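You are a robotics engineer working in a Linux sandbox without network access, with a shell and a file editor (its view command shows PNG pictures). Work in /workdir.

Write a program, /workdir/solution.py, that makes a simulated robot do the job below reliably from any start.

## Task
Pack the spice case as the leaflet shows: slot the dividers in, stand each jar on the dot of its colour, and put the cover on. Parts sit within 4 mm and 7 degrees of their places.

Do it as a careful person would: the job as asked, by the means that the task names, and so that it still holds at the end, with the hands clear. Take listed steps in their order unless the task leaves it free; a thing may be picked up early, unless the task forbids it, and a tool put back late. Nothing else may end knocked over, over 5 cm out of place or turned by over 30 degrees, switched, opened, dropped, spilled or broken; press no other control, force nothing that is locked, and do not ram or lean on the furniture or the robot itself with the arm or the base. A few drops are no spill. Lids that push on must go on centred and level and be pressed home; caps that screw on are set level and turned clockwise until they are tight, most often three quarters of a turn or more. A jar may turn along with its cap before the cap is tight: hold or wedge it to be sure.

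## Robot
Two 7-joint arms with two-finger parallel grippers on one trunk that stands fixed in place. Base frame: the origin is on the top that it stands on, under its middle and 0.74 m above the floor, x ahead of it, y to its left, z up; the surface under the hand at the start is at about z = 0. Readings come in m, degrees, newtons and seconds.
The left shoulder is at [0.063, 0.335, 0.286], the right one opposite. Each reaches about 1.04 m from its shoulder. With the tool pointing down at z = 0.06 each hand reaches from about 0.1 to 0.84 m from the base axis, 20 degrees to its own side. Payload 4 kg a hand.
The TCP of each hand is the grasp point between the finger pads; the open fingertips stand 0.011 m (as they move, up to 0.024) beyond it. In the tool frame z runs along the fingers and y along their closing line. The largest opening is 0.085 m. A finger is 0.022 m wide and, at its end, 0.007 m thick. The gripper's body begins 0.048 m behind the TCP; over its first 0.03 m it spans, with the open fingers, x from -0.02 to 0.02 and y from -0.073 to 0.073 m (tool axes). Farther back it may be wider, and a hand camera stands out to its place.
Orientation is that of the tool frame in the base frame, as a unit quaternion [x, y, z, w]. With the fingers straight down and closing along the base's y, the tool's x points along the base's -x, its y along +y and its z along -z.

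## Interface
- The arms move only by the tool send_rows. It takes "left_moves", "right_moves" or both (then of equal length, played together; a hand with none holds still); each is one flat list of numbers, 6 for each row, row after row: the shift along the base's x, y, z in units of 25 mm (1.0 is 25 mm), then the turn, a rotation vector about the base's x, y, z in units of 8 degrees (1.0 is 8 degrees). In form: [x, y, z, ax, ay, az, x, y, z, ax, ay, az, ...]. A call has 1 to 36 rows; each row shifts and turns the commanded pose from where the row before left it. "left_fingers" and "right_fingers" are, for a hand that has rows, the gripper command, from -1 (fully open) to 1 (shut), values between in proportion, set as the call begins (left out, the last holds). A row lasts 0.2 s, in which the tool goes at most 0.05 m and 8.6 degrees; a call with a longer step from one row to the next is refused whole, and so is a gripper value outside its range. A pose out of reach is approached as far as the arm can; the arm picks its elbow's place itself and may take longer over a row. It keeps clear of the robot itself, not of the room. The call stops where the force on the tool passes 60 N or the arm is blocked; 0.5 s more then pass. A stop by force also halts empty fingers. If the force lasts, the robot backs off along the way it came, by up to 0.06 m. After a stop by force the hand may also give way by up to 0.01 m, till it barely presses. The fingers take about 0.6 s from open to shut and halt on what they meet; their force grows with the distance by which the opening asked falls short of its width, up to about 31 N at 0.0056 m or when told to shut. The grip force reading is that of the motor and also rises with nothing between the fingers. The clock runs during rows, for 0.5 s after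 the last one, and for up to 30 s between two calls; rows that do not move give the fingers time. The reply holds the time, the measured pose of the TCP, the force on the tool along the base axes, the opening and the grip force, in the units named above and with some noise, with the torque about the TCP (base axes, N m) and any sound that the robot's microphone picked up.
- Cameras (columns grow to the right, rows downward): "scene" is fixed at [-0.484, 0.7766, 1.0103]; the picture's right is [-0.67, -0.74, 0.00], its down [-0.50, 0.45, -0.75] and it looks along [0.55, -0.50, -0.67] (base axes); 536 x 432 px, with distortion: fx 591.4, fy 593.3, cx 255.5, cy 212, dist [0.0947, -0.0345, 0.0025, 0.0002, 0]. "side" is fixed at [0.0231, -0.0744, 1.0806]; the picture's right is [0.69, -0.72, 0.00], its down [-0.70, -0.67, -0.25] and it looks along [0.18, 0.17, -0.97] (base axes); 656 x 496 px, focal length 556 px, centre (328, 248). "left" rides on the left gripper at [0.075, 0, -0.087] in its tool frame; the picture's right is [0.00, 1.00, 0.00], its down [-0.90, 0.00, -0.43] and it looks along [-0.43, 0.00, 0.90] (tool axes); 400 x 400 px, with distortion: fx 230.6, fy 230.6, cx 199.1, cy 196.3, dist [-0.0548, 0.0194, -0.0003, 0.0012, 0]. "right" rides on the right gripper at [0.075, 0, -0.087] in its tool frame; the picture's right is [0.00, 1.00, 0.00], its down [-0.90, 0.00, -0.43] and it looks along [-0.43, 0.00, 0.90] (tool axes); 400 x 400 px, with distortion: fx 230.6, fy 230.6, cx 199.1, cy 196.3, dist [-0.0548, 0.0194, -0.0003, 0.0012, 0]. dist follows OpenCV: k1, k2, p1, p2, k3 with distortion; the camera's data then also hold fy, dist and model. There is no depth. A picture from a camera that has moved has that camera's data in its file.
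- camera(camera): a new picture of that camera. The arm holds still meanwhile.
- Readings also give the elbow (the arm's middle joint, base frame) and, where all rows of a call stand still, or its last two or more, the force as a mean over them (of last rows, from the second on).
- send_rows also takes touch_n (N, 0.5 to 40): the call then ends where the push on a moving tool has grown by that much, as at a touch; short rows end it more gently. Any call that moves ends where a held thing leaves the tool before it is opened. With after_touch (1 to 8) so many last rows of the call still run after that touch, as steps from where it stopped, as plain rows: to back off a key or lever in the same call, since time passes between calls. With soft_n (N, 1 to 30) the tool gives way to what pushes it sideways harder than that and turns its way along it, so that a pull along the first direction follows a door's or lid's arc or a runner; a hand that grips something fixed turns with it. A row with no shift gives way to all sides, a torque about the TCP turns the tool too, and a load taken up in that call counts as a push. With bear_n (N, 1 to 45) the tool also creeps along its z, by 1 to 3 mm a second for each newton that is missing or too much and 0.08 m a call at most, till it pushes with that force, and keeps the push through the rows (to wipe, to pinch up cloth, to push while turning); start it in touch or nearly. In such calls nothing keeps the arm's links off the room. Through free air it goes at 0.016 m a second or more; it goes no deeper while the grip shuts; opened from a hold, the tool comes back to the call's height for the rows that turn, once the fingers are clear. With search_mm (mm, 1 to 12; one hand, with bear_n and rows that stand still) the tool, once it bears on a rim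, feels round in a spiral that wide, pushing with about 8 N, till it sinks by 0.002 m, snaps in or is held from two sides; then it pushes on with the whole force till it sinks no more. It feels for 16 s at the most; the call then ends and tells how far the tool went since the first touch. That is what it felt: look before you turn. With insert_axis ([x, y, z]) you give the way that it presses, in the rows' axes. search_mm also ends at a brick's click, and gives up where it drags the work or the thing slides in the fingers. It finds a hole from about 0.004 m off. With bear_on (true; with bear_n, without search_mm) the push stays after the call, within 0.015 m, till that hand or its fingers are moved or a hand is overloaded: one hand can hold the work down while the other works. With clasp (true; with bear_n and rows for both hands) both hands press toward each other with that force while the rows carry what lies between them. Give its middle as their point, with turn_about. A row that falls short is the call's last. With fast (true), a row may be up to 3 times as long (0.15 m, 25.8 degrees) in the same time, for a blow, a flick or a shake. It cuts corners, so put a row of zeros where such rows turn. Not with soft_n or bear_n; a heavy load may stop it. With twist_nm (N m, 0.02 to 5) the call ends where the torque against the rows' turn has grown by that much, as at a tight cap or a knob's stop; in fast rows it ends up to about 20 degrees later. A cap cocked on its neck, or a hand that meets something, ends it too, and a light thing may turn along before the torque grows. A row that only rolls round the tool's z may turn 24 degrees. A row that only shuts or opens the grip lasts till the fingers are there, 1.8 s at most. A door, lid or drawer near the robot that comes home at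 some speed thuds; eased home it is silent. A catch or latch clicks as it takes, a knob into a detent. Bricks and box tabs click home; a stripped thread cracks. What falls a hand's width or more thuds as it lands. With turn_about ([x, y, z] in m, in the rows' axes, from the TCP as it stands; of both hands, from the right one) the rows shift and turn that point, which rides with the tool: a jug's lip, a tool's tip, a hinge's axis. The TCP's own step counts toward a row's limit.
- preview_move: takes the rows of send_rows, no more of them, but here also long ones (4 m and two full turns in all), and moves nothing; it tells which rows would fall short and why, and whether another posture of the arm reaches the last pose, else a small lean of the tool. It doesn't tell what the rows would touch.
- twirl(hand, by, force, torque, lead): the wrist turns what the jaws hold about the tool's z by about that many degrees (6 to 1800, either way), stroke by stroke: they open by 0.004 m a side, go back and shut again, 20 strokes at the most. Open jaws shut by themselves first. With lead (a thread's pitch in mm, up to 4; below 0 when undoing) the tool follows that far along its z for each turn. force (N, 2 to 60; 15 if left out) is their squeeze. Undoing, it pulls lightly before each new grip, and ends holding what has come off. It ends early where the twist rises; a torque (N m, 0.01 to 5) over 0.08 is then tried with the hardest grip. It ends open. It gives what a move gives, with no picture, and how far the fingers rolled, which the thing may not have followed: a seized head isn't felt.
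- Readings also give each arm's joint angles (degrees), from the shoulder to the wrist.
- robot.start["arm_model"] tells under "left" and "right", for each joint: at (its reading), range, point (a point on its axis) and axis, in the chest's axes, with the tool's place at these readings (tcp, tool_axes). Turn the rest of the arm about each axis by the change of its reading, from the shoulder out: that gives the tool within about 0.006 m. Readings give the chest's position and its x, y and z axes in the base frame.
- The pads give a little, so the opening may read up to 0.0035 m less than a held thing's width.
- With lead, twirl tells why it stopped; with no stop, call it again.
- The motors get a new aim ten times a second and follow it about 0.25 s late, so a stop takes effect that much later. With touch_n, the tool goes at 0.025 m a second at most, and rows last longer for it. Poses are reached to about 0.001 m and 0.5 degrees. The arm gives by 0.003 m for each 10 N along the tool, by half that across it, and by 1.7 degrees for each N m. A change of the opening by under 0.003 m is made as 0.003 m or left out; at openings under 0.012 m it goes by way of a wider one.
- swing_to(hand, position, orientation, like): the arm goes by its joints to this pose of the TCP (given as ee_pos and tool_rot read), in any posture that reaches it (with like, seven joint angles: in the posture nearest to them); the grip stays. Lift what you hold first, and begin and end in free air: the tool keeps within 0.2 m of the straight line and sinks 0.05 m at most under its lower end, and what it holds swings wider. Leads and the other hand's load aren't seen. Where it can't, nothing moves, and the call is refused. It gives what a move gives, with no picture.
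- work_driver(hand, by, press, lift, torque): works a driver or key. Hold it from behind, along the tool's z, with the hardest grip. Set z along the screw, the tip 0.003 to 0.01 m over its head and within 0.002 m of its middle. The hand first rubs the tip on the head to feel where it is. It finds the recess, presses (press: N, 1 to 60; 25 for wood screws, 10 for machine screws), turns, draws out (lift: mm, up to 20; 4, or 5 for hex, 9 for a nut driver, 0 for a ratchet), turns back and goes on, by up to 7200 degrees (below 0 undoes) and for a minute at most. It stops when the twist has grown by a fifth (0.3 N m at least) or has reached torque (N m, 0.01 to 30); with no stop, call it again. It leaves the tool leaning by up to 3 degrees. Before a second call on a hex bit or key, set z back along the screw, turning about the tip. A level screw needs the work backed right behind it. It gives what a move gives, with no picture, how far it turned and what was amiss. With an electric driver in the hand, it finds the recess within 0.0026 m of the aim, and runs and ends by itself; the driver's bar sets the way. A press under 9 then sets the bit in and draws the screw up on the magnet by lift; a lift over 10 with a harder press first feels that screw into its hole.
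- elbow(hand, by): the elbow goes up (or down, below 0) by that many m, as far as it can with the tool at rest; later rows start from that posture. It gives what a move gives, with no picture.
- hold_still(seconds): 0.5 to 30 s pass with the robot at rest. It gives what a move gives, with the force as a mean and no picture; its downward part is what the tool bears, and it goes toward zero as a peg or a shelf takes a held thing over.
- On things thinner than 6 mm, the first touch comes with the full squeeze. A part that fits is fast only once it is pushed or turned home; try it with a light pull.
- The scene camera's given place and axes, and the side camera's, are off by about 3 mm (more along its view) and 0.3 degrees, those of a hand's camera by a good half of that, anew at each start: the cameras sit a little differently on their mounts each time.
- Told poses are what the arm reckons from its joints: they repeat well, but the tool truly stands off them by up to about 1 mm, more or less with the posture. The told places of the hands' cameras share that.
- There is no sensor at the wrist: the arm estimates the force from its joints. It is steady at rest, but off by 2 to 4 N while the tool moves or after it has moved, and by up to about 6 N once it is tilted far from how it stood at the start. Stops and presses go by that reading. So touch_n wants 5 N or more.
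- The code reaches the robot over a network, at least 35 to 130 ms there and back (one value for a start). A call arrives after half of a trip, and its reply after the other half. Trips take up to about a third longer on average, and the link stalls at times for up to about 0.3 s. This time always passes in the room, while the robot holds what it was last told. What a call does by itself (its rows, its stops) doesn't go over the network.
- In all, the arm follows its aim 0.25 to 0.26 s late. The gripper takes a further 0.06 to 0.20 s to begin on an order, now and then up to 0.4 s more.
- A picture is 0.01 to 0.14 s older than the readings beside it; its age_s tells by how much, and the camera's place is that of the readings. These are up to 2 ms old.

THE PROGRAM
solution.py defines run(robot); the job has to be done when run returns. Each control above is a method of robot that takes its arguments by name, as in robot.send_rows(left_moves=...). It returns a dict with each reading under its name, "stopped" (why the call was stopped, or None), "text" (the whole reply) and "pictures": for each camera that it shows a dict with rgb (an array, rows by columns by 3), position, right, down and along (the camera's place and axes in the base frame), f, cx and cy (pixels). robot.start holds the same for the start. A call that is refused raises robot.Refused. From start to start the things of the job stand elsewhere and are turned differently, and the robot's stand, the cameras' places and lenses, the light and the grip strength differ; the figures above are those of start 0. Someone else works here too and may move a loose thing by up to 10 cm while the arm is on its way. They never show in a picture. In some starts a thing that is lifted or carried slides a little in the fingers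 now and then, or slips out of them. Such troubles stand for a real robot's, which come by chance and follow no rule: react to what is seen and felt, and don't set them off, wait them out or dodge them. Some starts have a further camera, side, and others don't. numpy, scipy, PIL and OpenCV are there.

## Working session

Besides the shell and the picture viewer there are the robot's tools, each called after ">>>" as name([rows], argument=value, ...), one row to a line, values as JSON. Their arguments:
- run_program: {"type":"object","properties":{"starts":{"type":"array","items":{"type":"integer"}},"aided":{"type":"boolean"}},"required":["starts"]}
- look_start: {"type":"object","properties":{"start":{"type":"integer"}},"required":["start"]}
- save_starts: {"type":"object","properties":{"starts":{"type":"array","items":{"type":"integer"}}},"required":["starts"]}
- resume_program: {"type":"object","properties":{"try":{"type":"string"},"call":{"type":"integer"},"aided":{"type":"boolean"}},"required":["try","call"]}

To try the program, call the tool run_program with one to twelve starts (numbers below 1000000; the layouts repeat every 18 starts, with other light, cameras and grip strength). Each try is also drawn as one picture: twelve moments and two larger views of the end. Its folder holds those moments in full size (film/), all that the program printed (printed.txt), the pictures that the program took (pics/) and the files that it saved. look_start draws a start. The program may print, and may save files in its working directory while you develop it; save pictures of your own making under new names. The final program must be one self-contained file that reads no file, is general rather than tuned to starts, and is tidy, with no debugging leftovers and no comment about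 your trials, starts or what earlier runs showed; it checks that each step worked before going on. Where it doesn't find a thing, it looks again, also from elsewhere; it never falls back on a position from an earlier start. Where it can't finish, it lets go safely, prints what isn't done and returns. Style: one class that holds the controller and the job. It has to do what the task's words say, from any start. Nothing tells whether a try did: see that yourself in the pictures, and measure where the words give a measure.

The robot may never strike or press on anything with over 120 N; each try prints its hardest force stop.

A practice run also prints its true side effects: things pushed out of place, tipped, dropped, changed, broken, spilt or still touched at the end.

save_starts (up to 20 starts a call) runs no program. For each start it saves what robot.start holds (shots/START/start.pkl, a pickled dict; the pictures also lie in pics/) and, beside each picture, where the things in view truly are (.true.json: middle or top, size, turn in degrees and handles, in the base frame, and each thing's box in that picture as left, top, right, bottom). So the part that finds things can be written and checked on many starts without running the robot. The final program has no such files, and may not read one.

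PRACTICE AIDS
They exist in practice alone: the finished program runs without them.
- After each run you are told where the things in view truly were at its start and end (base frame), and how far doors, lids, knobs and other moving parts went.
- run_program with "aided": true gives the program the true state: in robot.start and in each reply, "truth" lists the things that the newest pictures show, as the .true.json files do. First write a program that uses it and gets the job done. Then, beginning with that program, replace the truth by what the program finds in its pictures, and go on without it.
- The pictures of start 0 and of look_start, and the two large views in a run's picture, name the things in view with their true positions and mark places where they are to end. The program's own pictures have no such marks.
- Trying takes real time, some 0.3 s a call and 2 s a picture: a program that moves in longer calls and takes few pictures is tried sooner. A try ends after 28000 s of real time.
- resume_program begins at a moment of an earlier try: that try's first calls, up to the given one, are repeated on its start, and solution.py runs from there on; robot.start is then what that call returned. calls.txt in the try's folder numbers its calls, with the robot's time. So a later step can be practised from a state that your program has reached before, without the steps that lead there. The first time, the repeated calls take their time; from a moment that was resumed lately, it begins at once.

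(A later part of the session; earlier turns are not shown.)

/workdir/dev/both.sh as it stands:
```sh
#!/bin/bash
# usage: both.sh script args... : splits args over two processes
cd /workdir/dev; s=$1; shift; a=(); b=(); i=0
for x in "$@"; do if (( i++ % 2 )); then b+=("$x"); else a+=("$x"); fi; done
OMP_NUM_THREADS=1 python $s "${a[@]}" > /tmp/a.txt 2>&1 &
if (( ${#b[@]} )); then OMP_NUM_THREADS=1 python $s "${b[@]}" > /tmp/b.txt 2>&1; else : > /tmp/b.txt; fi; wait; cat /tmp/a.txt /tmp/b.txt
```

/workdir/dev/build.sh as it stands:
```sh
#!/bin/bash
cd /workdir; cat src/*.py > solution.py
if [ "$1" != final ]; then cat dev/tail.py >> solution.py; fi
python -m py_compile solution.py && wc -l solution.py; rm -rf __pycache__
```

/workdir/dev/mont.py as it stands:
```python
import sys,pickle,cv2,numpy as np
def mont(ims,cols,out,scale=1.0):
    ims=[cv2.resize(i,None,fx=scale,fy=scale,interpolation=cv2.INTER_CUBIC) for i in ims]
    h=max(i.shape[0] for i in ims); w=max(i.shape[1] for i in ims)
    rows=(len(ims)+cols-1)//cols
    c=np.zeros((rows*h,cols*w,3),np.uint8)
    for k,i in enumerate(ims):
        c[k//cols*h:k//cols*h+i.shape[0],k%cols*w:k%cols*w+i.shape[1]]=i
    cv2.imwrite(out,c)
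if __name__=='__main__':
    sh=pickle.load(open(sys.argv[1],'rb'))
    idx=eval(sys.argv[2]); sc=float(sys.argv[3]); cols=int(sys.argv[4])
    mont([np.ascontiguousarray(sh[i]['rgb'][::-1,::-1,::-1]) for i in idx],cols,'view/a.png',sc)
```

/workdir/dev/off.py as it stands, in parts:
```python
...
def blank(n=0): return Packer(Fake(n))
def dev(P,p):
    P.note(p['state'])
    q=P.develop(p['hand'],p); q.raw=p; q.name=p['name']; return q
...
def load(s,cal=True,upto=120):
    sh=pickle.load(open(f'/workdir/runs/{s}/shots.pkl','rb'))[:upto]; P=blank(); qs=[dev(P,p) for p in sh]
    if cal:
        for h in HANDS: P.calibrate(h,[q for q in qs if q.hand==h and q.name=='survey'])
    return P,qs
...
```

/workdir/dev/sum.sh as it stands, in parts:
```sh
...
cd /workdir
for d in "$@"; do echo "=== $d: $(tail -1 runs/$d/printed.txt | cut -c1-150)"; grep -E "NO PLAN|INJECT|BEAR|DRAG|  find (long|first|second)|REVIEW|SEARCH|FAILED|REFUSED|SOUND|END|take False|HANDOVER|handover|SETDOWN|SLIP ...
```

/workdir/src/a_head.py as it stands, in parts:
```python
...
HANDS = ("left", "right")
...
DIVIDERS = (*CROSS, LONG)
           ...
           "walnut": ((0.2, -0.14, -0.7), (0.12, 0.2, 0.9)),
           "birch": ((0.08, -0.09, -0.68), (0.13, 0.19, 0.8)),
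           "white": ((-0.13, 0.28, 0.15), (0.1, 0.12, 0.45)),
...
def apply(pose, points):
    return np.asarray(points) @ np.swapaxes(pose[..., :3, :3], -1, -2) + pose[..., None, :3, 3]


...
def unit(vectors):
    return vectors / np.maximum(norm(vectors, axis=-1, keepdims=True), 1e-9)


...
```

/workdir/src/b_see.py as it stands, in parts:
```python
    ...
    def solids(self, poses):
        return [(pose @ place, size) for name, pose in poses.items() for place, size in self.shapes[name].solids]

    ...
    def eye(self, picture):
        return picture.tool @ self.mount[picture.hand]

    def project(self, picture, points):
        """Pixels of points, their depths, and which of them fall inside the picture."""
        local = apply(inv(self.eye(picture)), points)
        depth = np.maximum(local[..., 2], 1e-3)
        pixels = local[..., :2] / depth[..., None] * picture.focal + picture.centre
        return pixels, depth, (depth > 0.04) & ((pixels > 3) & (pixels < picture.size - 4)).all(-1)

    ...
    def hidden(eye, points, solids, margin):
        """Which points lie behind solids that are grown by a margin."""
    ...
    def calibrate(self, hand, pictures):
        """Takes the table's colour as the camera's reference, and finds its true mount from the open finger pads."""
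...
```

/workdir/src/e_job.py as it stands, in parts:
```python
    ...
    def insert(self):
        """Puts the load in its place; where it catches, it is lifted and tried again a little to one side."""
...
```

```bash
cd /workdir; timeout 570 dev/both.sh t14.py 006_start0 007_start19 007_start20 007_start22 007_start24 007_start27 007_start28 011_start{46,52,55,60,63,56,58} 012_start{79,83,84} | cut -c1-230
```

```text
006_start0
   lea 3 q82 c74|cas 3 q69 c65|cov 3 q90 c90|rac 3 q62 c80|tra 3 q77 c91|lon 1 q78 c81|fir 2 q74 c93|sec 1 q69 c78|min 3 q66 c78|pap 3 q62 c85|tur 3 q59 c76|sum 3 q66 c81|pep 3 q64 c77|sal 3 q69 c78| 15s True
007_start20
   BAD mint      [-0.4 -0.2 -3.4] tilt 15 -0.3 yaw +0.0 q 0.66 c 0.72 n 372
   lea 3 q80 c71|cas 3 q72 c72|cov 3 q83 c93|rac 3 q67 c73|tra 3 q71 c86|lon 1 q71 c62|fir 2 q70 c86|sec 1 q69 c88|min 3 q66 c72|pap 3 q65 c85|tur 3 q66 c93|sum 3 q71 c84|pep 3 q66 c81|sal 3 q69 c79| 15s True
007_start24
   lea 3 q84 c78|cas 3 q71 c71|cov 3 q84 c90|rac 3 q60 c80|tra 3 q80 c94|lon 1 q72 c73|fir 2 q71 c84|sec 1 q67 c88|min 3 q66 c62|pap 3 q66 c82|tur 3 q68 c92|sum 3 q70 c82|pep 3 q63 c75|sal 3 q74 c78| 17s True
007_start28
   lea 3 q88 c80|cas 3 q75 c74|cov 3 q86 c93|rac 3 q64 c69|tra 3 q88 c97|lon 1 q72 c59|fir 2 q69 c88|sec 1 q69 c86|min 3 q68 c81|pap 3 q63 c86|tur 3 q63 c92|sum 3 q71 c82|pep 3 q69 c72|sal 3 q72 c75| 17s True
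011_start52
   lea 16 q91 c59|cas 3 q71 c63|cov 3 q85 c94|rac 3 q64 c73|tra 3 q80 c88|lon 1 q69 c69|fir 2 q67 c76|sec 1 q65 c75|min 3 q61 c67|pap 3 q67 c71|tur 3 q60 c87|sum 16 q66 c61|pep 3 q61 c72|sal 3 q69 c77| 23s True
011_start60
   lea 3 q86 c70|cas 16 q75 c54|cov 3 q84 c91|rac 3 q64 c66|tra 3 q81 c91|lon 1 q80 c72|fir 2 q71 c54|sec 1 q65 c60|min 3 q68 c63|pap 3 q68 c81|tur 3 q69 c88|sum 3 q73 c82|pep 3 q66 c71|sal 3 q75 c76| 25s True
011_start56
   lea 3 q90 c69|cas 3 q72 c74|cov 3 q80 c95|rac 3 q65 c71|tra 3 q70 c85|lon 1 q69 c71|fir 2 q71 c85|sec 1 q67 c88|min 3 q67 c73|pap 3 q66 c87|tur 3 q65 c93|sum 3 q69 c86|pep 3 q68 c81|sal 3 q71 c78| 17s True
012_start79
   BAD salt      [-1.6  0.4  3. ] tilt 0 +2.1 yaw +0.0 q 0.64 c 0.76 n 104
   lea 3 q82 c80|cas 3 q70 c72|cov 3 q86 c92|rac 3 q60 c79|tra 3 q81 c94|lon 1 q71 c79|fir 2 q71 c89|sec 1 q69 c89|min 3 q66 c80|pap 3 q63 c87|tur 3 q63 c83|sum 3 q67 c89|pep 3 q65 c72|sal 3 q64 c76| 17s True
012_start84
   BAD turmeric  [ 0.3  1.9 -3.3] tilt 15 +1.2 yaw +0.0 q 0.59 c 0.84 n 102
   lea 3 q86 c81|cas 3 q70 c69|cov 3 q86 c91|rac 3 q63 c79|tra 3 q83 c94|lon 1 q73 c83|fir 2 q67 c87|sec 1 q66 c89|min 3 q68 c82|pap 3 q63 c88|tur 3 q59 c84|sum 3 q68 c76|pep 3 q67 c76|sal 3 q69 c76| 18s True
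007_start19
   lea 3 q89 c75|cas 3 q74 c70|cov 3 q77 c95|rac 3 q64 c80|tra 3 q90 c96|lon 1 q64 c52|fir 2 q70 c85|sec 1 q69 c84|min 3 q66 c84|pap 3 q63 c86|tur 32 q56 c79|sum 3 q66 c67|pep 3 q67 c84|sal 3 q75 c76| 28s True
007_start22
   BAD sumac     [ 2.1  2.2 -1.2] tilt 0 +3.7 yaw +0.0 q 0.69 c 0.80 n 107
   lea 3 q91 c64|cas 3 q76 c70|cov 3 q82 c93|rac 3 q64 c75|tra 3 q86 c91|lon 1 q73 c58|fir 2 q70 c68|sec 1 q66 c76|min 3 q70 c75|pap 3 q68 c87|tur 3 q67 c93|sum 3 q69 c80|pep 3 q69 c78|sal 3 q71 c70| 15s True
007_start27
   lea 16 q81 c59|cas 3 q71 c76|cov 3 q85 c94|rac 3 q64 c76|tra 3 q88 c91|lon 1 q66 c66|fir 2 q72 c84|sec 1 q62 c82|min 3 q71 c76|pap 3 q64 c87|tur 3 q59 c82|sum 4 q68 c73|pep 3 q69 c80|sal 3 q73 c71| 16s True
011_start46
   lea 3 q83 c81|cas 3 q72 c76|cov 3 q84 c94|rac 3 q64 c71|tra 3 q88 c96|lon 1 q66 c74|fir 2 q67 c89|sec 1 q65 c90|min 3 q65 c83|pap 3 q64 c88|tur 3 q61 c94|sum 3 q68 c80|pep 3 q65 c78|sal 3 q70 c74| 18s True
011_start55
   BAD sumac     [ 3.6 -0.7  3.8] tilt 90 +0.1 yaw +0.0 q 0.65 c 0.69 n 138
   BAD pepper    [-0.4  0.4 -3.6] tilt 0 +0.6 yaw +0.0 q 0.62 c 0.84 n 226
   lea 3 q90 c65|cas 3 q72 c72|cov 3 q83 c95|rac 3 q63 c75|tra 3 q90 c95|lon 1 q69 c73|fir 2 q72 c80|sec 1 q65 c85|min 3 q63 c84|pap 3 q62 c87|tur 32 q55 c76|sum 3 q65 c69|pep 3 q62 c84|sal 3 q72 c76| 33s True
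011_start63
   BAD sumac     [ 3.3 -0.3  5.1] tilt 90 +5.7 yaw +0.0 q 0.65 c 0.72 n 145
   lea 3 q91 c69|cas 3 q74 c67|cov 3 q81 c94|rac 3 q66 c71|tra 3 q85 c91|lon 1 q73 c51|fir 2 q71 c78|sec 1 q67 c83|min 3 q72 c80|pap 3 q65 c87|tur 3 q59 c81|sum 4 q65 c72|pep 3 q71 c70|sal 3 q72 c79| 17s True
011_start58
   BAD mint      [-2.2 -1.8 -0.7] tilt 12 -9.2 yaw +0.0 q 0.61 c 0.83 n 111
   lea 3 q88 c64|cas 3 q69 c66|cov 3 q74 c93|rac 3 q62 c74|tra 3 q77 c94|lon 1 q68 c64|fir 2 q65 c71|sec 1 q67 c60|min 3 q61 c83|pap 16 q57 c88|tur 3 q62 c94|sum 3 q59 c79|pep 3 q58 c75|sal 3 q68 c71| 20s True
012_start83
   lea 3 q79 c83|cas 3 q75 c68|cov 3 q84 c70|rac 3 q61 c72|tra 3 q75 c90|lon 1 q81 c89|fir 2 q68 c92|sec 1 q70 c81|min 3 q67 c82|pap 3 q62 c87|tur 3 q64 c80|sum 3 q70 c82|pep 3 q69 c75|sal 3 q71 c76| 17s True
```

```bash
cd /workdir; cat > dev/t24.py <<'E'
import sys; sys.path.insert(0,'dev')
from off import *
for s in ['007_start19','007_start22','011_start60','011_start63','011_start58','012_start83','012_start84','014_start60']:
    sh=pickle.load(open(f'/workdir/runs/{s}/shots.pkl','rb')); P=blank(); sv=[dev(P,p) for p in sh[:8]]
    for h in HANDS: P.calibrate(h,[q for q in sv if q.hand==h])
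    for lab,idx in (('up',range(8)),('fallen',[i for i,p in enumerate(sh) if 'review' in p['name']][:60])):
        vals=[]
        for i in idx:
            th=sh[min(i+3,len(sh)-1)]['things'] if lab=='fallen' else sh[8]['things']
            if lab=='fallen':
                th=next((p['things'] for p in sh[i:] if 'review' not in p['name']),{})
            q=dev(P,sh[i])
            for n in DIVIDERS:
                if n in th and (lab=='up' or th[n][2,2]<0.9):
                    pts=apply(th[n],[p for _,p in P.shapes[n].marks[0]]); px,_,ins=P.project(q,pts); e=P.eye(q)[:3,3]
                    ins&=~P.hidden(e,pts,q.grippers+P.solids({k:v for k,v in th.items() if k!=n}),0.001)
                    if abs(unit(e-pts[0])@th[n][:3,1])<0.25: continue
                    px=px[ins].round().astype(int); vals+=list(q.colour[px[:,1],px[:,0]]-P.table[q.hand])
        if vals: print(s,lab,len(vals),np.percentile(vals,[10,50,90],axis=0).T.round(2).tolist())
E
OMP_NUM_THREADS=1 timeout 500 python dev/t24.py; dev/build.sh
```

```text
1692 solution.pyTraceback (most recent call last):
  File "/workdir/dev/t24.py", line 9, in <module>
    th=sh[min(i+3,len(sh)-1)]['things'] if lab=='fallen' else sh[8]['things']
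                                                              ~~~~~^^^^^^^^^^
KeyError: 'things'
```

>>> resume_program(try="011_start60", call=41, aided=true)

```text
start 60: the program ran to its end; ended at 416 s after 152 calls; force stops 0; side effects: none; picture: runs/015_start60/film.png
truly, at the start (base frame, m): spice case middle [0.378, 0.054, 0.025], turned -153.0 degrees; long divider middle [0.312, 0.305, 0.031], turned -88.0 degrees; cross divider middle [0.24, 0.37, 0.031], turned -88.0 degrees; cross divider middle [0.245, 0.234, 0.031], turned -88.0 degrees; turmeric jar middle [0.324, -0.408, 0.04], turned -75.0 degrees; paprika jar middle [0.386, -0.09, 0.039], turned -153.0 degrees; mint jar middle [0.274, -0.066, 0.025], turned 10.0 degrees; salt jar middle [0.437, -0.22, 0.044], turned -80.0 degrees; pepper jar middle [0.497, -0.292, 0.039], turned -47.0 degrees; sumac jar middle [0.199, -0.059, 0.035], turned -17.0 degrees; spice case cover middle [0.496, 0.359, 0.046], turned 154.0 degrees; spice case leaflet middle [0.605, 0.02, 0.133], turned -90.0 degrees; jar board middle [0.33, -0.254, 0.005], turned -86.0 degrees; divider board middle [0.347, 0.306, 0.013], turned -88.0 degrees
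truly, at the end (base frame, m): spice case middle [0.38, 0.051, 0.025], turned -152.0 degrees; long divider middle [0.38, 0.051, 0.026], turned 28.0 degrees; cross divider middle [0.239, 0.37, 0.031], turned -88.0 degrees; cross divider middle [0.245, 0.234, 0.031], turned -88.0 degrees; turmeric jar middle [0.324, -0.408, 0.04], turned -75.0 degrees; paprika jar middle [0.386, -0.09, 0.039], turned -153.0 degrees; mint jar middle [0.274, -0.066, 0.025], turned 10.0 degrees; salt jar middle [0.437, -0.22, 0.044], turned -80.0 degrees; pepper jar middle [0.497, -0.292, 0.039], turned -47.0 degrees; sumac jar middle [0.199, -0.059, 0.035], turned -17.0 degrees; spice case cover middle [0.496, 0.359, 0.046], turned 154.0 degrees; teal t-shirt middle [0.364, 0.604, 0.04], its own corners (two of the hem, then the upper outer ends) [[0.424, 0.63, 0.005], [0.373, 0.583, 0.005], [0.257, 0.616, 0.005], [0.339, 0.644, 0.005]], the middle of its top edge [0.348, 0.623, 0.083], 17% lying open; clothes basket middle [0.345, 0.592, 0.045], turned -90.0 degrees; divider board middle [0.347, 0.306, 0.013], turned -88.0 degrees; jar board middle [0.33, -0.254, 0.005], turned -86.0 degrees
The case is packed.
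```

```bash
cd /workdir; grep -E "PLAN|DRAG|BEAR|truth long|stop|take |END|lower|handover" runs/015_start60/log.txt | cut -c1-200 | sed 's/the force on the tool changed by as much as was asked.*touch/touch/' | head -40; sed -i "s/'007_start19','007_start22',/'011_start52','011_start55',/" dev/t24.py; OMP_NUM_THREADS=1 timeout 500 python dev/t24.py
```

```text
 24  135 NO PLAN long divider 2
 24  135 NO PLAN long divider False
 24  135 DRAG long divider 23 ('left', array([261.,  87.,  24.]), array([43., 22.,  0.]))
 29  178   stop: stopped in row 6 (left hand): touch 12
 59  224   truth long divider [0.353, 0.133, 0.007] 95 -153.0
 59  224 NO PLAN long divider 2
 59  224 NO PLAN long divider False
 59  224 DRAG long divider 23 ('left', array([264.,  88.,  23.]), array([43., 22.,  0.]))
 63  257   stop: stopped in row 25 (left hand): touch 6
 94  308   truth long divider [0.388, 0.149, 0.008] 96 -153.0
 94  308 NO PLAN long divider 2
 95  308 PLAN long divider left cost 1.43 lean 7/7 roll -127/-127 w 0.044 goal False 7.2s
107  340   take True width 0.044 [12.5, 42.3, -18.8, 108.4, 31.0, 38.1, 100.1]
125  362   take True width 0.0032 [-12.4, 26.2, -17.8, 115.7, -25.0, 70.4, -110.4]
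130  380   handover True
144  397   lower 0 7 OK
152  416 END ['long divider'] real 285 cpu 82 MB 407 pics 44
011_start52 up 116 [[0.03, 0.09, 0.13], [-0.2, -0.13, -0.06], [-0.9, -0.62, -0.29]]
011_start55 up 116 [[0.06, 0.11, 0.13], [-0.16, -0.1, -0.03], [-0.69, -0.44, -0.09]]
011_start60 up 112 [[0.04, 0.12, 0.17], [-0.3, -0.2, -0.1], [-1.06, -0.82, -0.54]]
011_start63 up 113 [[0.02, 0.09, 0.14], [-0.23, -0.13, -0.03], [-1.15, -0.72, -0.29]]
011_start58 up 117 [[0.04, 0.12, 0.17], [-0.24, -0.16, -0.07], [-0.95, -0.61, -0.14]]
012_start83 up 99 [[0.01, 0.06, 0.1], [-0.13, -0.08, -0.03], [-0.69, -0.5, -0.35]]
012_start83 fallen 329 [[0.02, 0.04, 0.05], [-0.06, -0.04, 0.01], [-0.37, -0.16, 0.03]]
012_start84 up 110 [[0.05, 0.1, 0.14], [-0.17, -0.12, -0.04], [-0.65, -0.47, -0.26]]
012_start84 fallen 77 [[0.02, 0.13, 0.14], [-0.2, -0.18, -0.07], [-0.43, -0.26, 0.07]]
014_start60 up 76 [[0.07, 0.1, 0.14], [-0.24, -0.19, -0.13], [-1.05, -0.84, -0.61]]
```

```bash
cd /workdir; sed -i 's/"birch": ((0.08, -0.09, -0.68), (0.13, 0.19, 0.8))/"birch": ((0.09, -0.12, -0.55), (0.13, 0.2, 0.95))/' src/a_head.py; sed -i 's/^INJECT = .*/INJECT = DIVIDERS/; s/^UPTO = .*/UPTO = 2/' dev/tail.py; dev/build.sh
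```

```text
1692 solution.py
```

>>> run_program(starts=[77,80,86,87,89,92], aided=true)

```text
start 77: the program ran to its end; ended at 633 s after 338 calls; force stops 0; side effects: none; picture: runs/016_start77/film.png
truly, at the start (base frame, m): spice case middle [0.356, 0.125, 0.025], turned -43.0 degrees; long divider middle [0.311, 0.415, 0.031], turned -90.0 degrees; cross divider middle [0.242, 0.484, 0.031], turned -90.0 degrees; cross divider middle [0.241, 0.348, 0.031], turned -90.0 degrees; turmeric jar middle [0.337, -0.271, 0.044], turned 104.0 degrees; paprika jar middle [0.43, -0.379, 0.035], turned -137.0 degrees; mint jar middle [0.268, -0.136, 0.044], turned -157.0 degrees; salt jar middle [0.405, -0.132, 0.044], turned -133.0 degrees; pepper jar middle [0.062, -0.182, 0.035], turned -9.0 degrees; sumac jar middle [0.513, -0.208, 0.035], turned 117.0 degrees; spice case cover middle [0.414, 0.414, 0.047], turned -90.0 degrees; jar board middle [0.341, -0.196, 0.005], turned -90.0 degrees; spice case leaflet middle [0.605, 0.12, 0.133], turned -90.0 degrees; divider board middle [0.346, 0.415, 0.013], turned -90.0 degrees
truly, at the end (base frame, m): spice case middle [0.356, 0.125, 0.025], turned -43.0 degrees; long divider middle [0.356, 0.125, 0.026], turned 137.0 degrees; cross divider middle [0.376, 0.106, 0.026], turned -133.0 degrees; cross divider middle [0.335, 0.145, 0.026], turned -134.0 degrees; turmeric jar middle [0.337, -0.271, 0.044], turned 104.0 degrees; paprika jar middle [0.43, -0.379, 0.035], turned -137.0 degrees; mint jar middle [0.268, -0.136, 0.044], turned -157.0 degrees; salt jar middle [0.405, -0.132, 0.044], turned -133.0 degrees; pepper jar middle [0.062, -0.182, 0.035], turned -9.0 degrees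; sumac jar middle [0.513, -0.208, 0.035], turned 117.0 degrees; spice case cover middle [0.413, 0.414, 0.047], turned -90.0 degrees; divider board middle [0.346, 0.415, 0.013], turned -90.0 degrees; teal t-shirt middle [0.363, 0.704, 0.04], its own corners (two of the hem, then the upper outer ends) [[0.424, 0.73, 0.005], [0.373, 0.683, 0.005], [0.257, 0.716, 0.005], [0.339, 0.744, 0.005]], the middle of its top edge [0.348, 0.723, 0.083], 17% lying open; clothes basket middle [0.345, 0.692, 0.045], turned -90.0 degrees; jar board middle [0.341, -0.196, 0.005], turned -90.0 degrees
The case is packed.

start 80: the program ran to its end; ended at 1275 s after 649 calls; force stops 0; side effects: none; picture: runs/016_start80/film.png
truly, at the start (base frame, m): spice case middle [0.328, -0.068, 0.025], turned 127.0 degrees; long divider middle [0.309, 0.222, 0.031], turned -93.0 degrees; cross divider middle [0.243, 0.294, 0.031], turned -93.0 degrees; cross divider middle [0.236, 0.158, 0.031], turned -93.0 degrees; turmeric jar middle [0.234, -0.465, 0.044], turned 93.0 degrees; paprika jar middle [0.392, -0.471, 0.044], turned 99.0 degrees; mint jar middle [0.103, -0.182, 0.035], turned -133.0 degrees; salt jar middle [0.242, -0.309, 0.044], turned 101.0 degrees; pepper jar middle [0.337, -0.231, 0.04], turned 174.0 degrees; sumac jar middle [0.138, -0.482, 0.039], turned -33.0 degrees; spice case cover middle [0.46, 0.266, 0.047], turned 2.0 degrees; spice case leaflet middle [0.605, -0.08, 0.133], turned -90.0 degrees; divider board middle [0.344, 0.22, 0.013], turned -93.0 degrees; jar board middle [0.293, -0.392, 0.005], turned -83.0 degrees
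truly, at the end (base frame, m): spice case middle [0.328, -0.069, 0.025], turned 127.0 degrees; long divider middle [0.328, -0.069, 0.026], turned 127.0 degrees; cross divider middle [0.237, 0.285, 0.011], turned -87.0 degrees; cross divider middle [0.311, -0.047, 0.026], turned -143.0 degrees; turmeric jar middle [0.234, -0.465, 0.044], turned 93.0 degrees; paprika jar middle [0.392, -0.471, 0.044], turned 99.0 degrees; mint jar middle [0.103, -0.182, 0.035], turned -133.0 degrees; salt jar middle [0.242, -0.309, 0.044], turned 101.0 degrees; pepper jar middle [0.337, -0.231, 0.04], turned 174.0 degrees; sumac jar middle [0.138, -0.482, 0.039], turned -33.0 degrees; spice case cover middle [0.428, 0.277, 0.047], turned 6.0 degrees; teal t-shirt middle [0.363, 0.504, 0.04], its own corners (two of the hem, then the upper outer ends) [[0.424, 0.53, 0.005], [0.373, 0.483, 0.005], [0.257, 0.516, 0.005], [0.339, 0.544, 0.005]], the middle of its top edge [0.348, 0.523, 0.083], 17% lying open; clothes basket middle [0.345, 0.492, 0.045], turned -90.0 degrees; jar board middle [0.293, -0.392, 0.005], turned -83.0 degrees; divider board middle [0.312, 0.225, 0.013], turned -88.0 degrees
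Stopped: the second cross divider does not go into its place. Not packed: second cross divider.

start 86: the program ran to its end; ended at 1041 s after 415 calls; force stops 0; side effects: none; picture: runs/016_start86/film.png
truly, at the start (base frame, m): spice case middle [0.364, -0.051, 0.025], turned -172.0 degrees; long divider middle [0.301, 0.223, 0.031], turned -89.0 degrees; cross divider middle [0.23, 0.289, 0.031], turned -89.0 degrees; cross divider middle [0.233, 0.153, 0.031], turned -89.0 degrees; turmeric jar middle [0.272, -0.191, 0.035], turned -174.0 degrees; paprika jar middle [0.289, -0.533, 0.044], turned -40.0 degrees; mint jar middle [0.246, -0.365, 0.044], turned 86.0 degrees; salt jar middle [0.412, -0.515, 0.044], turned 67.0 degrees; pepper jar middle [0.363, -0.293, 0.044], turned -144.0 degrees; sumac jar middle [0.205, -0.534, 0.044], turned 173.0 degrees; spice case cover middle [0.487, 0.267, 0.046], turned -16.0 degrees; spice case leaflet middle [0.604, -0.081, 0.133], turned -90.0 degrees; divider board middle [0.336, 0.224, 0.013], turned -89.0 degrees; jar board middle [0.337, -0.407, 0.005], turned -91.0 degrees
truly, at the end (base frame, m): spice case middle [0.244, -0.132, 0.025], turned -138.0 degrees; long divider middle [0.223, -0.109, 0.022], turned -132.0 degrees; cross divider middle [0.228, 0.29, 0.031], turned -89.0 degrees; cross divider middle [0.231, 0.154, 0.031], turned -89.0 degrees; turmeric jar middle [0.287, -0.207, 0.035], turned 176.0 degrees; paprika jar middle [0.289, -0.533, 0.044], turned -40.0 degrees; mint jar middle [0.246, -0.365, 0.044], turned 86.0 degrees; salt jar middle [0.412, -0.515, 0.044], turned 67.0 degrees; pepper jar middle [0.363, -0.293, 0.044], turned -144.0 degrees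; sumac jar middle [0.205, -0.534, 0.044], turned 173.0 degrees; spice case cover middle [0.486, 0.267, 0.046], turned -16.0 degrees; teal t-shirt middle [0.364, 0.504, 0.04], its own corners (two of the hem, then the upper outer ends) [[0.424, 0.53, 0.005], [0.373, 0.483, 0.005], [0.257, 0.516, 0.005], [0.339, 0.544, 0.005]], the middle of its top edge [0.348, 0.523, 0.083], 17% lying open; clothes basket middle [0.345, 0.492, 0.045], turned -90.0 degrees; jar board middle [0.337, -0.407, 0.005], turned -91.0 degrees; divider board middle [0.335, 0.224, 0.013], turned -89.0 degrees
Stopped: the long divider does not go into its place. Not packed: long divider, first cross divider, second cross divider.

start 87: the program ran to its end; ended at 460 s after 238 calls; force stops 0; side effects: none; picture: runs/016_start87/film.png
truly, at the start (base frame, m): spice case middle [0.309, -0.037, 0.025], turned 90.0 degrees; long divider middle [0.312, 0.25, 0.031], turned -91.0 degrees; cross divider middle [0.243, 0.318, 0.031], turned -91.0 degrees; cross divider middle [0.242, 0.182, 0.031], turned -91.0 degrees; turmeric jar middle [0.333, -0.408, 0.044], turned 147.0 degrees; paprika jar middle [0.194, -0.422, 0.044], turned -153.0 degrees; mint jar middle [0.492, -0.379, 0.04], turned -143.0 degrees; salt jar middle [0.423, -0.458, 0.044], turned 12.0 degrees; pepper jar middle [0.209, -0.204, 0.044], turned -63.0 degrees; sumac jar middle [0.214, -0.291, 0.044], turned 90.0 degrees; spice case cover middle [0.469, 0.292, 0.047], turned -164.0 degrees; spice case leaflet middle [0.605, -0.03, 0.133], turned -90.0 degrees; jar board middle [0.333, -0.326, 0.005], turned -91.0 degrees; divider board middle [0.347, 0.249, 0.013], turned -91.0 degrees
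truly, at the end (base frame, m): spice case middle [0.31, -0.037, 0.025], turned 90.0 degrees; long divider middle [0.31, -0.037, 0.026], turned -91.0 degrees; cross divider middle [0.31, -0.065, 0.026], turned 180.0 degrees; cross divider middle [0.31, -0.009, 0.026], turned 179.0 degrees; turmeric jar middle [0.333, -0.408, 0.044], turned 147.0 degrees; paprika jar middle [0.194, -0.422, 0.044], turned -153.0 degrees; mint jar middle [0.492, -0.379, 0.04], turned -143.0 degrees; salt jar middle [0.423, -0.458, 0.044], turned 12.0 degrees; pepper jar middle [0.209, -0.204, 0.044], turned -63.0 degrees; sumac jar middle [0.214, -0.291, 0.044], turned 90.0 degrees; spice case cover middle [0.467, 0.292, 0.047], turned -164.0 degrees; teal t-shirt middle [0.364, 0.554, 0.04], its own corners (two of the hem, then the upper outer ends) [[0.424, 0.58, 0.005], [0.373, 0.533, 0.005], [0.257, 0.566, 0.005], [0.339, 0.594, 0.005]], the middle of its top edge [0.348, 0.573, 0.083], 17% lying open; clothes basket middle [0.345, 0.542, 0.045], turned -90.0 degrees; jar board middle [0.333, -0.326, 0.005], turned -91.0 degrees; divider board middle [0.346, 0.249, 0.013], turned -90.0 degrees
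The case is packed.

start 89: the program ran to its end; ended at 530 s after 283 calls; force stops 0; side effects: none; picture: runs/016_start89/film.png
truly, at the start (base frame, m): spice case middle [0.306, -0.009, 0.025], turned -95.0 degrees; long divider middle [0.307, 0.312, 0.031], turned -88.0 degrees; cross divider middle [0.235, 0.378, 0.031], turned -88.0 degrees; cross divider middle [0.239, 0.242, 0.031], turned -88.0 degrees; turmeric jar middle [0.187, -0.135, 0.04], turned -87.0 degrees; paprika jar middle [0.405, -0.28, 0.044], turned 30.0 degrees; mint jar middle [0.153, -0.334, 0.041], turned 122.0 degrees; salt jar middle [0.345, -0.419, 0.044], turned 35.0 degrees; pepper jar middle [0.286, -0.182, 0.044], turned 74.0 degrees; sumac jar middle [0.357, -0.158, 0.044], turned -84.0 degrees; spice case cover middle [0.408, 0.342, 0.047], turned -89.0 degrees; spice case leaflet middle [0.604, 0.044, 0.133], turned -89.0 degrees; divider board middle [0.342, 0.313, 0.013], turned -88.0 degrees; jar board middle [0.308, -0.291, 0.005], turned -91.0 degrees; teal t-shirt middle [0.364, 0.604, 0.04], its own corners (two of the hem, then the upper outer ends) [[0.424, 0.63, 0.005], [0.373, 0.583, 0.005], [0.257, 0.616, 0.005], [0.339, 0.644, 0.005]], the middle of its top edge [0.348, 0.623, 0.083], 17% lying open; clothes basket middle [0.345, 0.592, 0.045], turned -90.0 degrees
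truly, at the end (base frame, m): spice case middle [0.306, -0.009, 0.025], turned -95.0 degrees; long divider middle [0.307, -0.009, 0.026], turned -94.0 degrees; cross divider middle [0.305, -0.037, 0.026], turned 175.0 degrees; cross divider middle [0.308, 0.02, 0.026], turned 175.0 degrees; turmeric jar middle [0.187, -0.135, 0.04], turned -87.0 degrees; paprika jar middle [0.405, -0.28, 0.044], turned 30.0 degrees; mint jar middle [0.153, -0.334, 0.041], turned 122.0 degrees; salt jar middle [0.345, -0.419, 0.044], turned 35.0 degrees; pepper jar middle [0.286, -0.182, 0.044], turned 74.0 degrees; sumac jar middle [0.357, -0.158, 0.044], turned -84.0 degrees; spice case cover middle [0.407, 0.342, 0.047], turned -89.0 degrees; teal t-shirt middle [0.364, 0.604, 0.04], its own corners (two of the hem, then the upper outer ends) [[0.424, 0.63, 0.005], [0.373, 0.583, 0.005], [0.257, 0.616, 0.005], [0.339, 0.644, 0.005]], the middle of its top edge [0.348, 0.623, 0.083], 17% lying open; clothes basket middle [0.345, 0.592, 0.045], turned -90.0 degrees; divider board middle [0.341, 0.313, 0.013], turned -88.0 degrees; jar board middle [0.308, -0.291, 0.005], turned -91.0 degrees
The case is packed.

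start 92: the program ran to its end; ended at 443 s after 226 calls; force stops 0; side effects: none; picture: runs/016_start92/film.png
truly, at the start (base frame, m): spice case middle [0.354, -0.023, 0.025], turned -32.0 degrees; long divider middle [0.289, 0.28, 0.031], turned -91.0 degrees; cross divider middle [0.221, 0.349, 0.031], turned -91.0 degrees; cross divider middle [0.218, 0.213, 0.031], turned -91.0 degrees; turmeric jar middle [0.269, -0.448, 0.044], turned -103.0 degrees; paprika jar middle [0.357, -0.217, 0.044], turned -63.0 degrees; mint jar middle [0.175, -0.21, 0.04], turned -104.0 degrees; salt jar middle [0.433, -0.434, 0.044], turned -38.0 degrees; pepper jar middle [0.21, -0.376, 0.044], turned -168.0 degrees; sumac jar middle [0.455, -0.197, 0.044], turned 81.0 degrees; spice case cover middle [0.411, 0.293, 0.047], turned 11.0 degrees; spice case leaflet middle [0.605, -0.03, 0.133], turned -90.0 degrees; jar board middle [0.343, -0.321, 0.005], turned -87.0 degrees; divider board middle [0.324, 0.279, 0.013], turned -91.0 degrees
truly, at the end (base frame, m): spice case middle [0.355, -0.022, 0.025], turned -31.0 degrees; long divider middle [0.354, -0.022, 0.026], turned -31.0 degrees; cross divider middle [0.329, -0.007, 0.026], turned -119.0 degrees; cross divider middle [0.378, -0.037, 0.026], turned -121.0 degrees; turmeric jar middle [0.269, -0.448, 0.044], turned -103.0 degrees; paprika jar middle [0.357, -0.217, 0.044], turned -63.0 degrees; mint jar middle [0.175, -0.21, 0.04], turned -104.0 degrees; salt jar middle [0.433, -0.434, 0.044], turned -38.0 degrees; pepper jar middle [0.21, -0.376, 0.044], turned -168.0 degrees; sumac jar middle [0.455, -0.197, 0.044], turned 81.0 degrees; spice case cover middle [0.408, 0.293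, 0.047], turned 11.0 degrees; teal t-shirt middle [0.364, 0.554, 0.04], its own corners (two of the hem, then the upper outer ends) [[0.424, 0.58, 0.005], [0.373, 0.533, 0.005], [0.257, 0.566, 0.005], [0.339, 0.594, 0.005]], the middle of its top edge [0.348, 0.573, 0.083], 17% lying open; clothes basket middle [0.345, 0.542, 0.045], turned -90.0 degrees; jar board middle [0.343, -0.321, 0.005], turned -87.0 degrees; divider board middle [0.322, 0.279, 0.013], turned -91.0 degrees
The case is packed.
```

```bash
cd /workdir; ls; ls runs | tail -20; cat dev/build.sh dev/sum.sh; cat dev/tail.py; wc -l src/*.py
```

```text
dev
pics
runs
shots
solution.py
src
src_v0
src_v1
src_v2
start0
truth.txt
view
011_start58
011_start60
011_start63
012_start60
012_start77
012_start79
012_start80
012_start83
012_start84
012_start86
012_start87
013_start60
014_start60
015_start60
016_start77
016_start80
016_start86
016_start87
016_start89
016_start92
#!/bin/bash
cd /workdir; cat src/*.py > solution.py
if [ "$1" != final ]; then cat dev/tail.py >> solution.py; fi
python -m py_compile solution.py && wc -l solution.py; rm -rf __pycache__
#!/bin/bash
# summary of noteworthy log lines
cd /workdir
for d in "$@"; do echo "=== $d: $(tail -1 runs/$d/printed.txt | cut -c1-150)"; grep -E "NO PLAN|INJECT|BEAR|DRAG|  find (long|first|second)|REVIEW|SEARCH|FAILED|REFUSED|SOUND|END|take False|HANDOVER|handover|SETDOWN|SLIPPED|Error|  truth|stop:" runs/$d/log.txt | grep -v "touch [67]$" | grep -v "^ 2[0-9] .*find" | sed -e "s/\['long divider.*'cover'\]/ALL/" -e 's/the force on the tool changed by as much as was asked.*touch/touch/' | cut -c1-130 | head -${N:-14}; done


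# ============================== development logging (not part of the final program)
import resource, pickle, time, traceback
np.set_printoptions(precision=2, suppress=True, linewidth=200)


INJECT = DIVIDERS
UPTO = 2


class Spy:
    def __init__(self, robot):
        self._r = robot; self.start = robot.start; self.Refused = robot.Refused; self.n = 0
        self.truth = robot.start.get("truth"); self.clock = 0; self.last = robot.start; self.log = None
    def __getattr__(self, name):
        f = getattr(self._r, name)
        def call(**k):
            self.n += 1
            try:
                r = f(**k)
            except self.Refused as e:
                self.log("  REFUSED", name, str(e)[:200]); raise
            if r.get("truth") is not None: self.truth = r["truth"]
            if "clock" in r: self.clock = r["clock"]
            if "left_ee_pos" in r: self.last = r
            if k.get("bear_n"): self.log("  BEAR", [(h, r[h + "_ee_pos"], r[h + "_force"]) for h in HANDS if h + "_moves" in k], r["text"][:200].replace("\n", " "))
            if r.get("stopped"): self.log("  stop:", str(r["stopped"])[:110], "touch", k.get("touch_n"))
            if name == "preview_move" and "fall short" in r["text"]: self.log("  preview:", r["text"][:160])
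            for line in r.get("text", "").split("\n"):
                if "sound" in line.lower() or "heard" in line.lower(): self.log("  SOUND", line[:150])
            return r
        return call


class Debug(Packer):
    def __init__(self, robot):
        self.file = open("log.txt", "w"); self.shots = []; self.t0 = time.time()
        robot = Spy(robot); robot.log = self.log
        super().__init__(robot)
        self.dropped = set(); self.dice = np.random.default_rng(int(abs(np.sum(robot.start["left_joint angles"])) * 10) + int(robot.start["pictures"].get("left", {"f": 1})["f"] * 100))
    def follow(self, hand, poses, step=0.04, **o):
        if self.holds(hand) and self.load.name in INJECT and self.load.name not in self.dropped and len(poses) > 3:
            name = self.load.name; self.dropped.add(name)
            k = int(np.clip(self.dice.uniform(-0.1, 1.25) * len(poses), 0, len(poses)))
            if k: super().follow(hand, poses[:k], step, **o)
            self.log("INJECT", name, k, len(poses), self.tool[hand][:3, 3].round(3))
            self.fingers(hand, self.load.width + 0.008); self.fingers(hand, 0)
            return False
        return super().follow(hand, poses, step, **o)
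    def pushes(self, name):
        r = super().pushes(name); self.log("DRAG", name, len(r), r and (r[0][0], (r[0][1][:3, 3] * 1000).round(), (r[0][2] * 1000).round())); return r
    def log(self, *a):
        print("%3d %4.0f" % (self.robot.n, self.robot.clock), *a, file=self.file, flush=True)
    def true(self, name, pose):
        key = {"case": "spice case", "cover": "spice case cover", "rack": "divider board", "tray": "jar board"}.get(name, "cross divider" if name in CROSS else name + " jar" if name in JARS else name)
        h = {"case": .025, "cover": .0375, "rack": .0125, "tray": .0045}.get(name, .035 if name in JARS else .022)
        c = apply(pose, [(0, 0, h)])[0]
        ts = [t for t in self.robot.truth or [] if t["name"] == key]
        s = "(%.3f %.3f %.3f t%.0f y%.0f)" % (*c, angle(pose[:3, 2], UP), heading(pose[:3, 2 if name in JARS else 0]))
        if not ts: return s
        t = min(ts, key=lambda t: norm(c - t["centre"]))
        return s + " err %s tilt %s yaw %+.1f" % (((c - t["centre"]) * 1000).round(1), t["tilt"], 0 if name in JARS else (heading(pose[:3, 0]) - t["yaw"] + 90) % 180 - 90)
    def develop(self, hand, shot):
        p = super().develop(hand, shot)
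        st = {k: v for k, v in self.robot.last.items() if k not in ("pictures", "truth", "arm_model")}
        tag = "/".join(dict.fromkeys(f.name for f in traceback.extract_stack()[:-1] if f.name in ("survey", "search", "review", "take", "aim", "lower", "insert", "inspect", "set_down", "look_round", "hand_over", "push")))
        self.shots.append(dict(shot, hand=hand, name=tag, state=st, truth=self.robot.truth, call=self.robot.n, things=dict(self.things), packed=dict(self.packed), cells=dict(self.cells),
                               load=self.load and dict(vars(self.load))))
        p.index = len(self.shots) - 1
        return p
    def calibrate(self, hand, pictures):
        super().calibrate(hand, pictures)
        self.log("mount", hand, (self.mount[hand] - CAMERA_MOUNT)[:3, 3] * 1000, self.table[hand], len(pictures))
    def refine(self, name, pose, pictures):
        g = super().refine(name, pose, pictures)
        self.log("    refine", name, [p.index for p in pictures][:3], "q %.2f c %.2f n %d" % (g.quality, g.colour, g.seen), self.true(name, g.pose))
        return g
    def find(self, name, *a):
        r = super().find(name, *a); self.log("  find", name, r and self.true(name, self.things[name])); return r
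    def search(self, name):
        if name not in self.things: self.log("SEARCH", name)
        return super().search(name)
    def review(self, place, lost=None):
        self.log("REVIEW", lost, place.round(3)); super().review(place, lost)
        for t in self.robot.truth or []:
            if lost and lost.split()[-2:][0] in t["name"] or lost == "cover" and "cover" in t["name"]: self.log("  truth", t["name"], t["centre"], t["tilt"], t["yaw"])
    def hand_over(self):
        self.log("HANDOVER", self.load.name); r = super().hand_over(); self.log("  handover", r); return r
    def set_down(self, goal):
        self.log("SETDOWN", self.load.name); super().set_down(goal)
    def gripping(self):
        if self.load and self.width[self.load.hand] < 0.5 * self.load.width: self.log("SLIPPED", self.load.name, self.tool[self.load.hand][:3, 3].round(3))
        return super().gripping()
    def read_dots(self, p):
        r = super().read_dots(p); self.log("dots", r, {k: tuple(np.round(np.array(v) / CELL, 1)) for k, v in self.cells.items()}); return r
    def plan(self, name, goals=None):
        t = time.time(); p = super().plan(name, goals)
        if p:
            a = self.split(p.hand, self.things[name] @ p.grasp); b = self.split(p.hand, p.goal @ p.grasp) if goals is not None else a
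            self.log("PLAN", name, p.hand, "cost %.2f lean %.0f/%.0f roll %.0f/%.0f w %.3f" % (p.cost, norm(a[0]), norm(b[0]), a[2], b[2], p.width), "goal", goals is not None and p.goal[:3, 3].round(3), "%.1fs" % (time.time() - t))
        else: self.log("NO PLAN", name, goals is not None and len(goals))
        return p
    def take(self, plan):
        r = super().take(plan); self.log("  take", r, "width", self.width[plan.hand], self.joints[plan.hand]); return r
    def travel(self, hand, goal):
        r = super().travel(hand, goal)
        if not r: self.log("  TRAVEL FAILED", hand, goal[:3, 3].round(3), self.tool[hand][:3, 3].round(3), self.joints[hand])
        return r
    def fit(self, guesses, pictures, others):
        r = super().fit(guesses, pictures, others)
        if len(guesses) > 1 or self.load and guesses[0].name == self.load.name:
            for g in guesses: self.log("    fit", g.name, [p.index for p in pictures], "q %.2f n %d" % (g.quality, g.seen), "d", (g.change * g.spread * [1e3, 1e3, 1e3, 1, 1, 1]).round(1), self.true(g.name, g.pose))
        return r
    def watch(self, goal):
        w = self.watched; super().watch(goal)
        if w is None:
            o = OTHER[self.load.hand]; e = (self.tool[o] @ CAMERA_MOUNT)
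            self.log("  watch", self.watched is not None, "slope %.0f off %.0f" % (angle(e[:3, 2], -UP) - 13.5, (heading(e[:3, 2]) - heading(self.tool[self.load.hand][:3, 1]) + 90) % 180 - 90), self.joints[o])
    def misfit(self, name, pose):
        r = super().misfit(name, pose)
        if r[0] < 0.03: self.log("  misfit", name, "side %.1f high %.1f turn %.1f" % (r[0] * 1000, r[1] * 1000, r[2]))
        return r
    def lower(self, goal, offset, touch):
        r = super().lower(goal, offset, touch); self.log("  lower", offset, touch, "OK" if r else "FAILED"); return r
    def swing_to(self, hand, pose):
        j = self.joints[hand]; super().swing_to(hand, pose); self.log("  swing", hand, j, self.joints[hand])
    def run(self):
        global STEPS
        STEPS = STEPS[:UPTO]
        try:
            super().run()
        except Exception:
            self.log(traceback.format_exc()); print(traceback.format_exc()[-600:])
        finally:
            self.log("END", list(self.packed), "real %.0f cpu %.0f MB %d" % (time.time() - self.t0, time.process_time(), resource.getrusage(0).ru_maxrss // 1024), "pics", len(self.shots))
            pickle.dump(self.shots, open("shots.pkl", "wb"))


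def run(robot):
    Debug(robot).run()
  182 src/a_head.py
  330 src/b_see.py
  200 src/c_find.py
  290 src/d_move.py
  549 src/e_job.py
 1551 total
```

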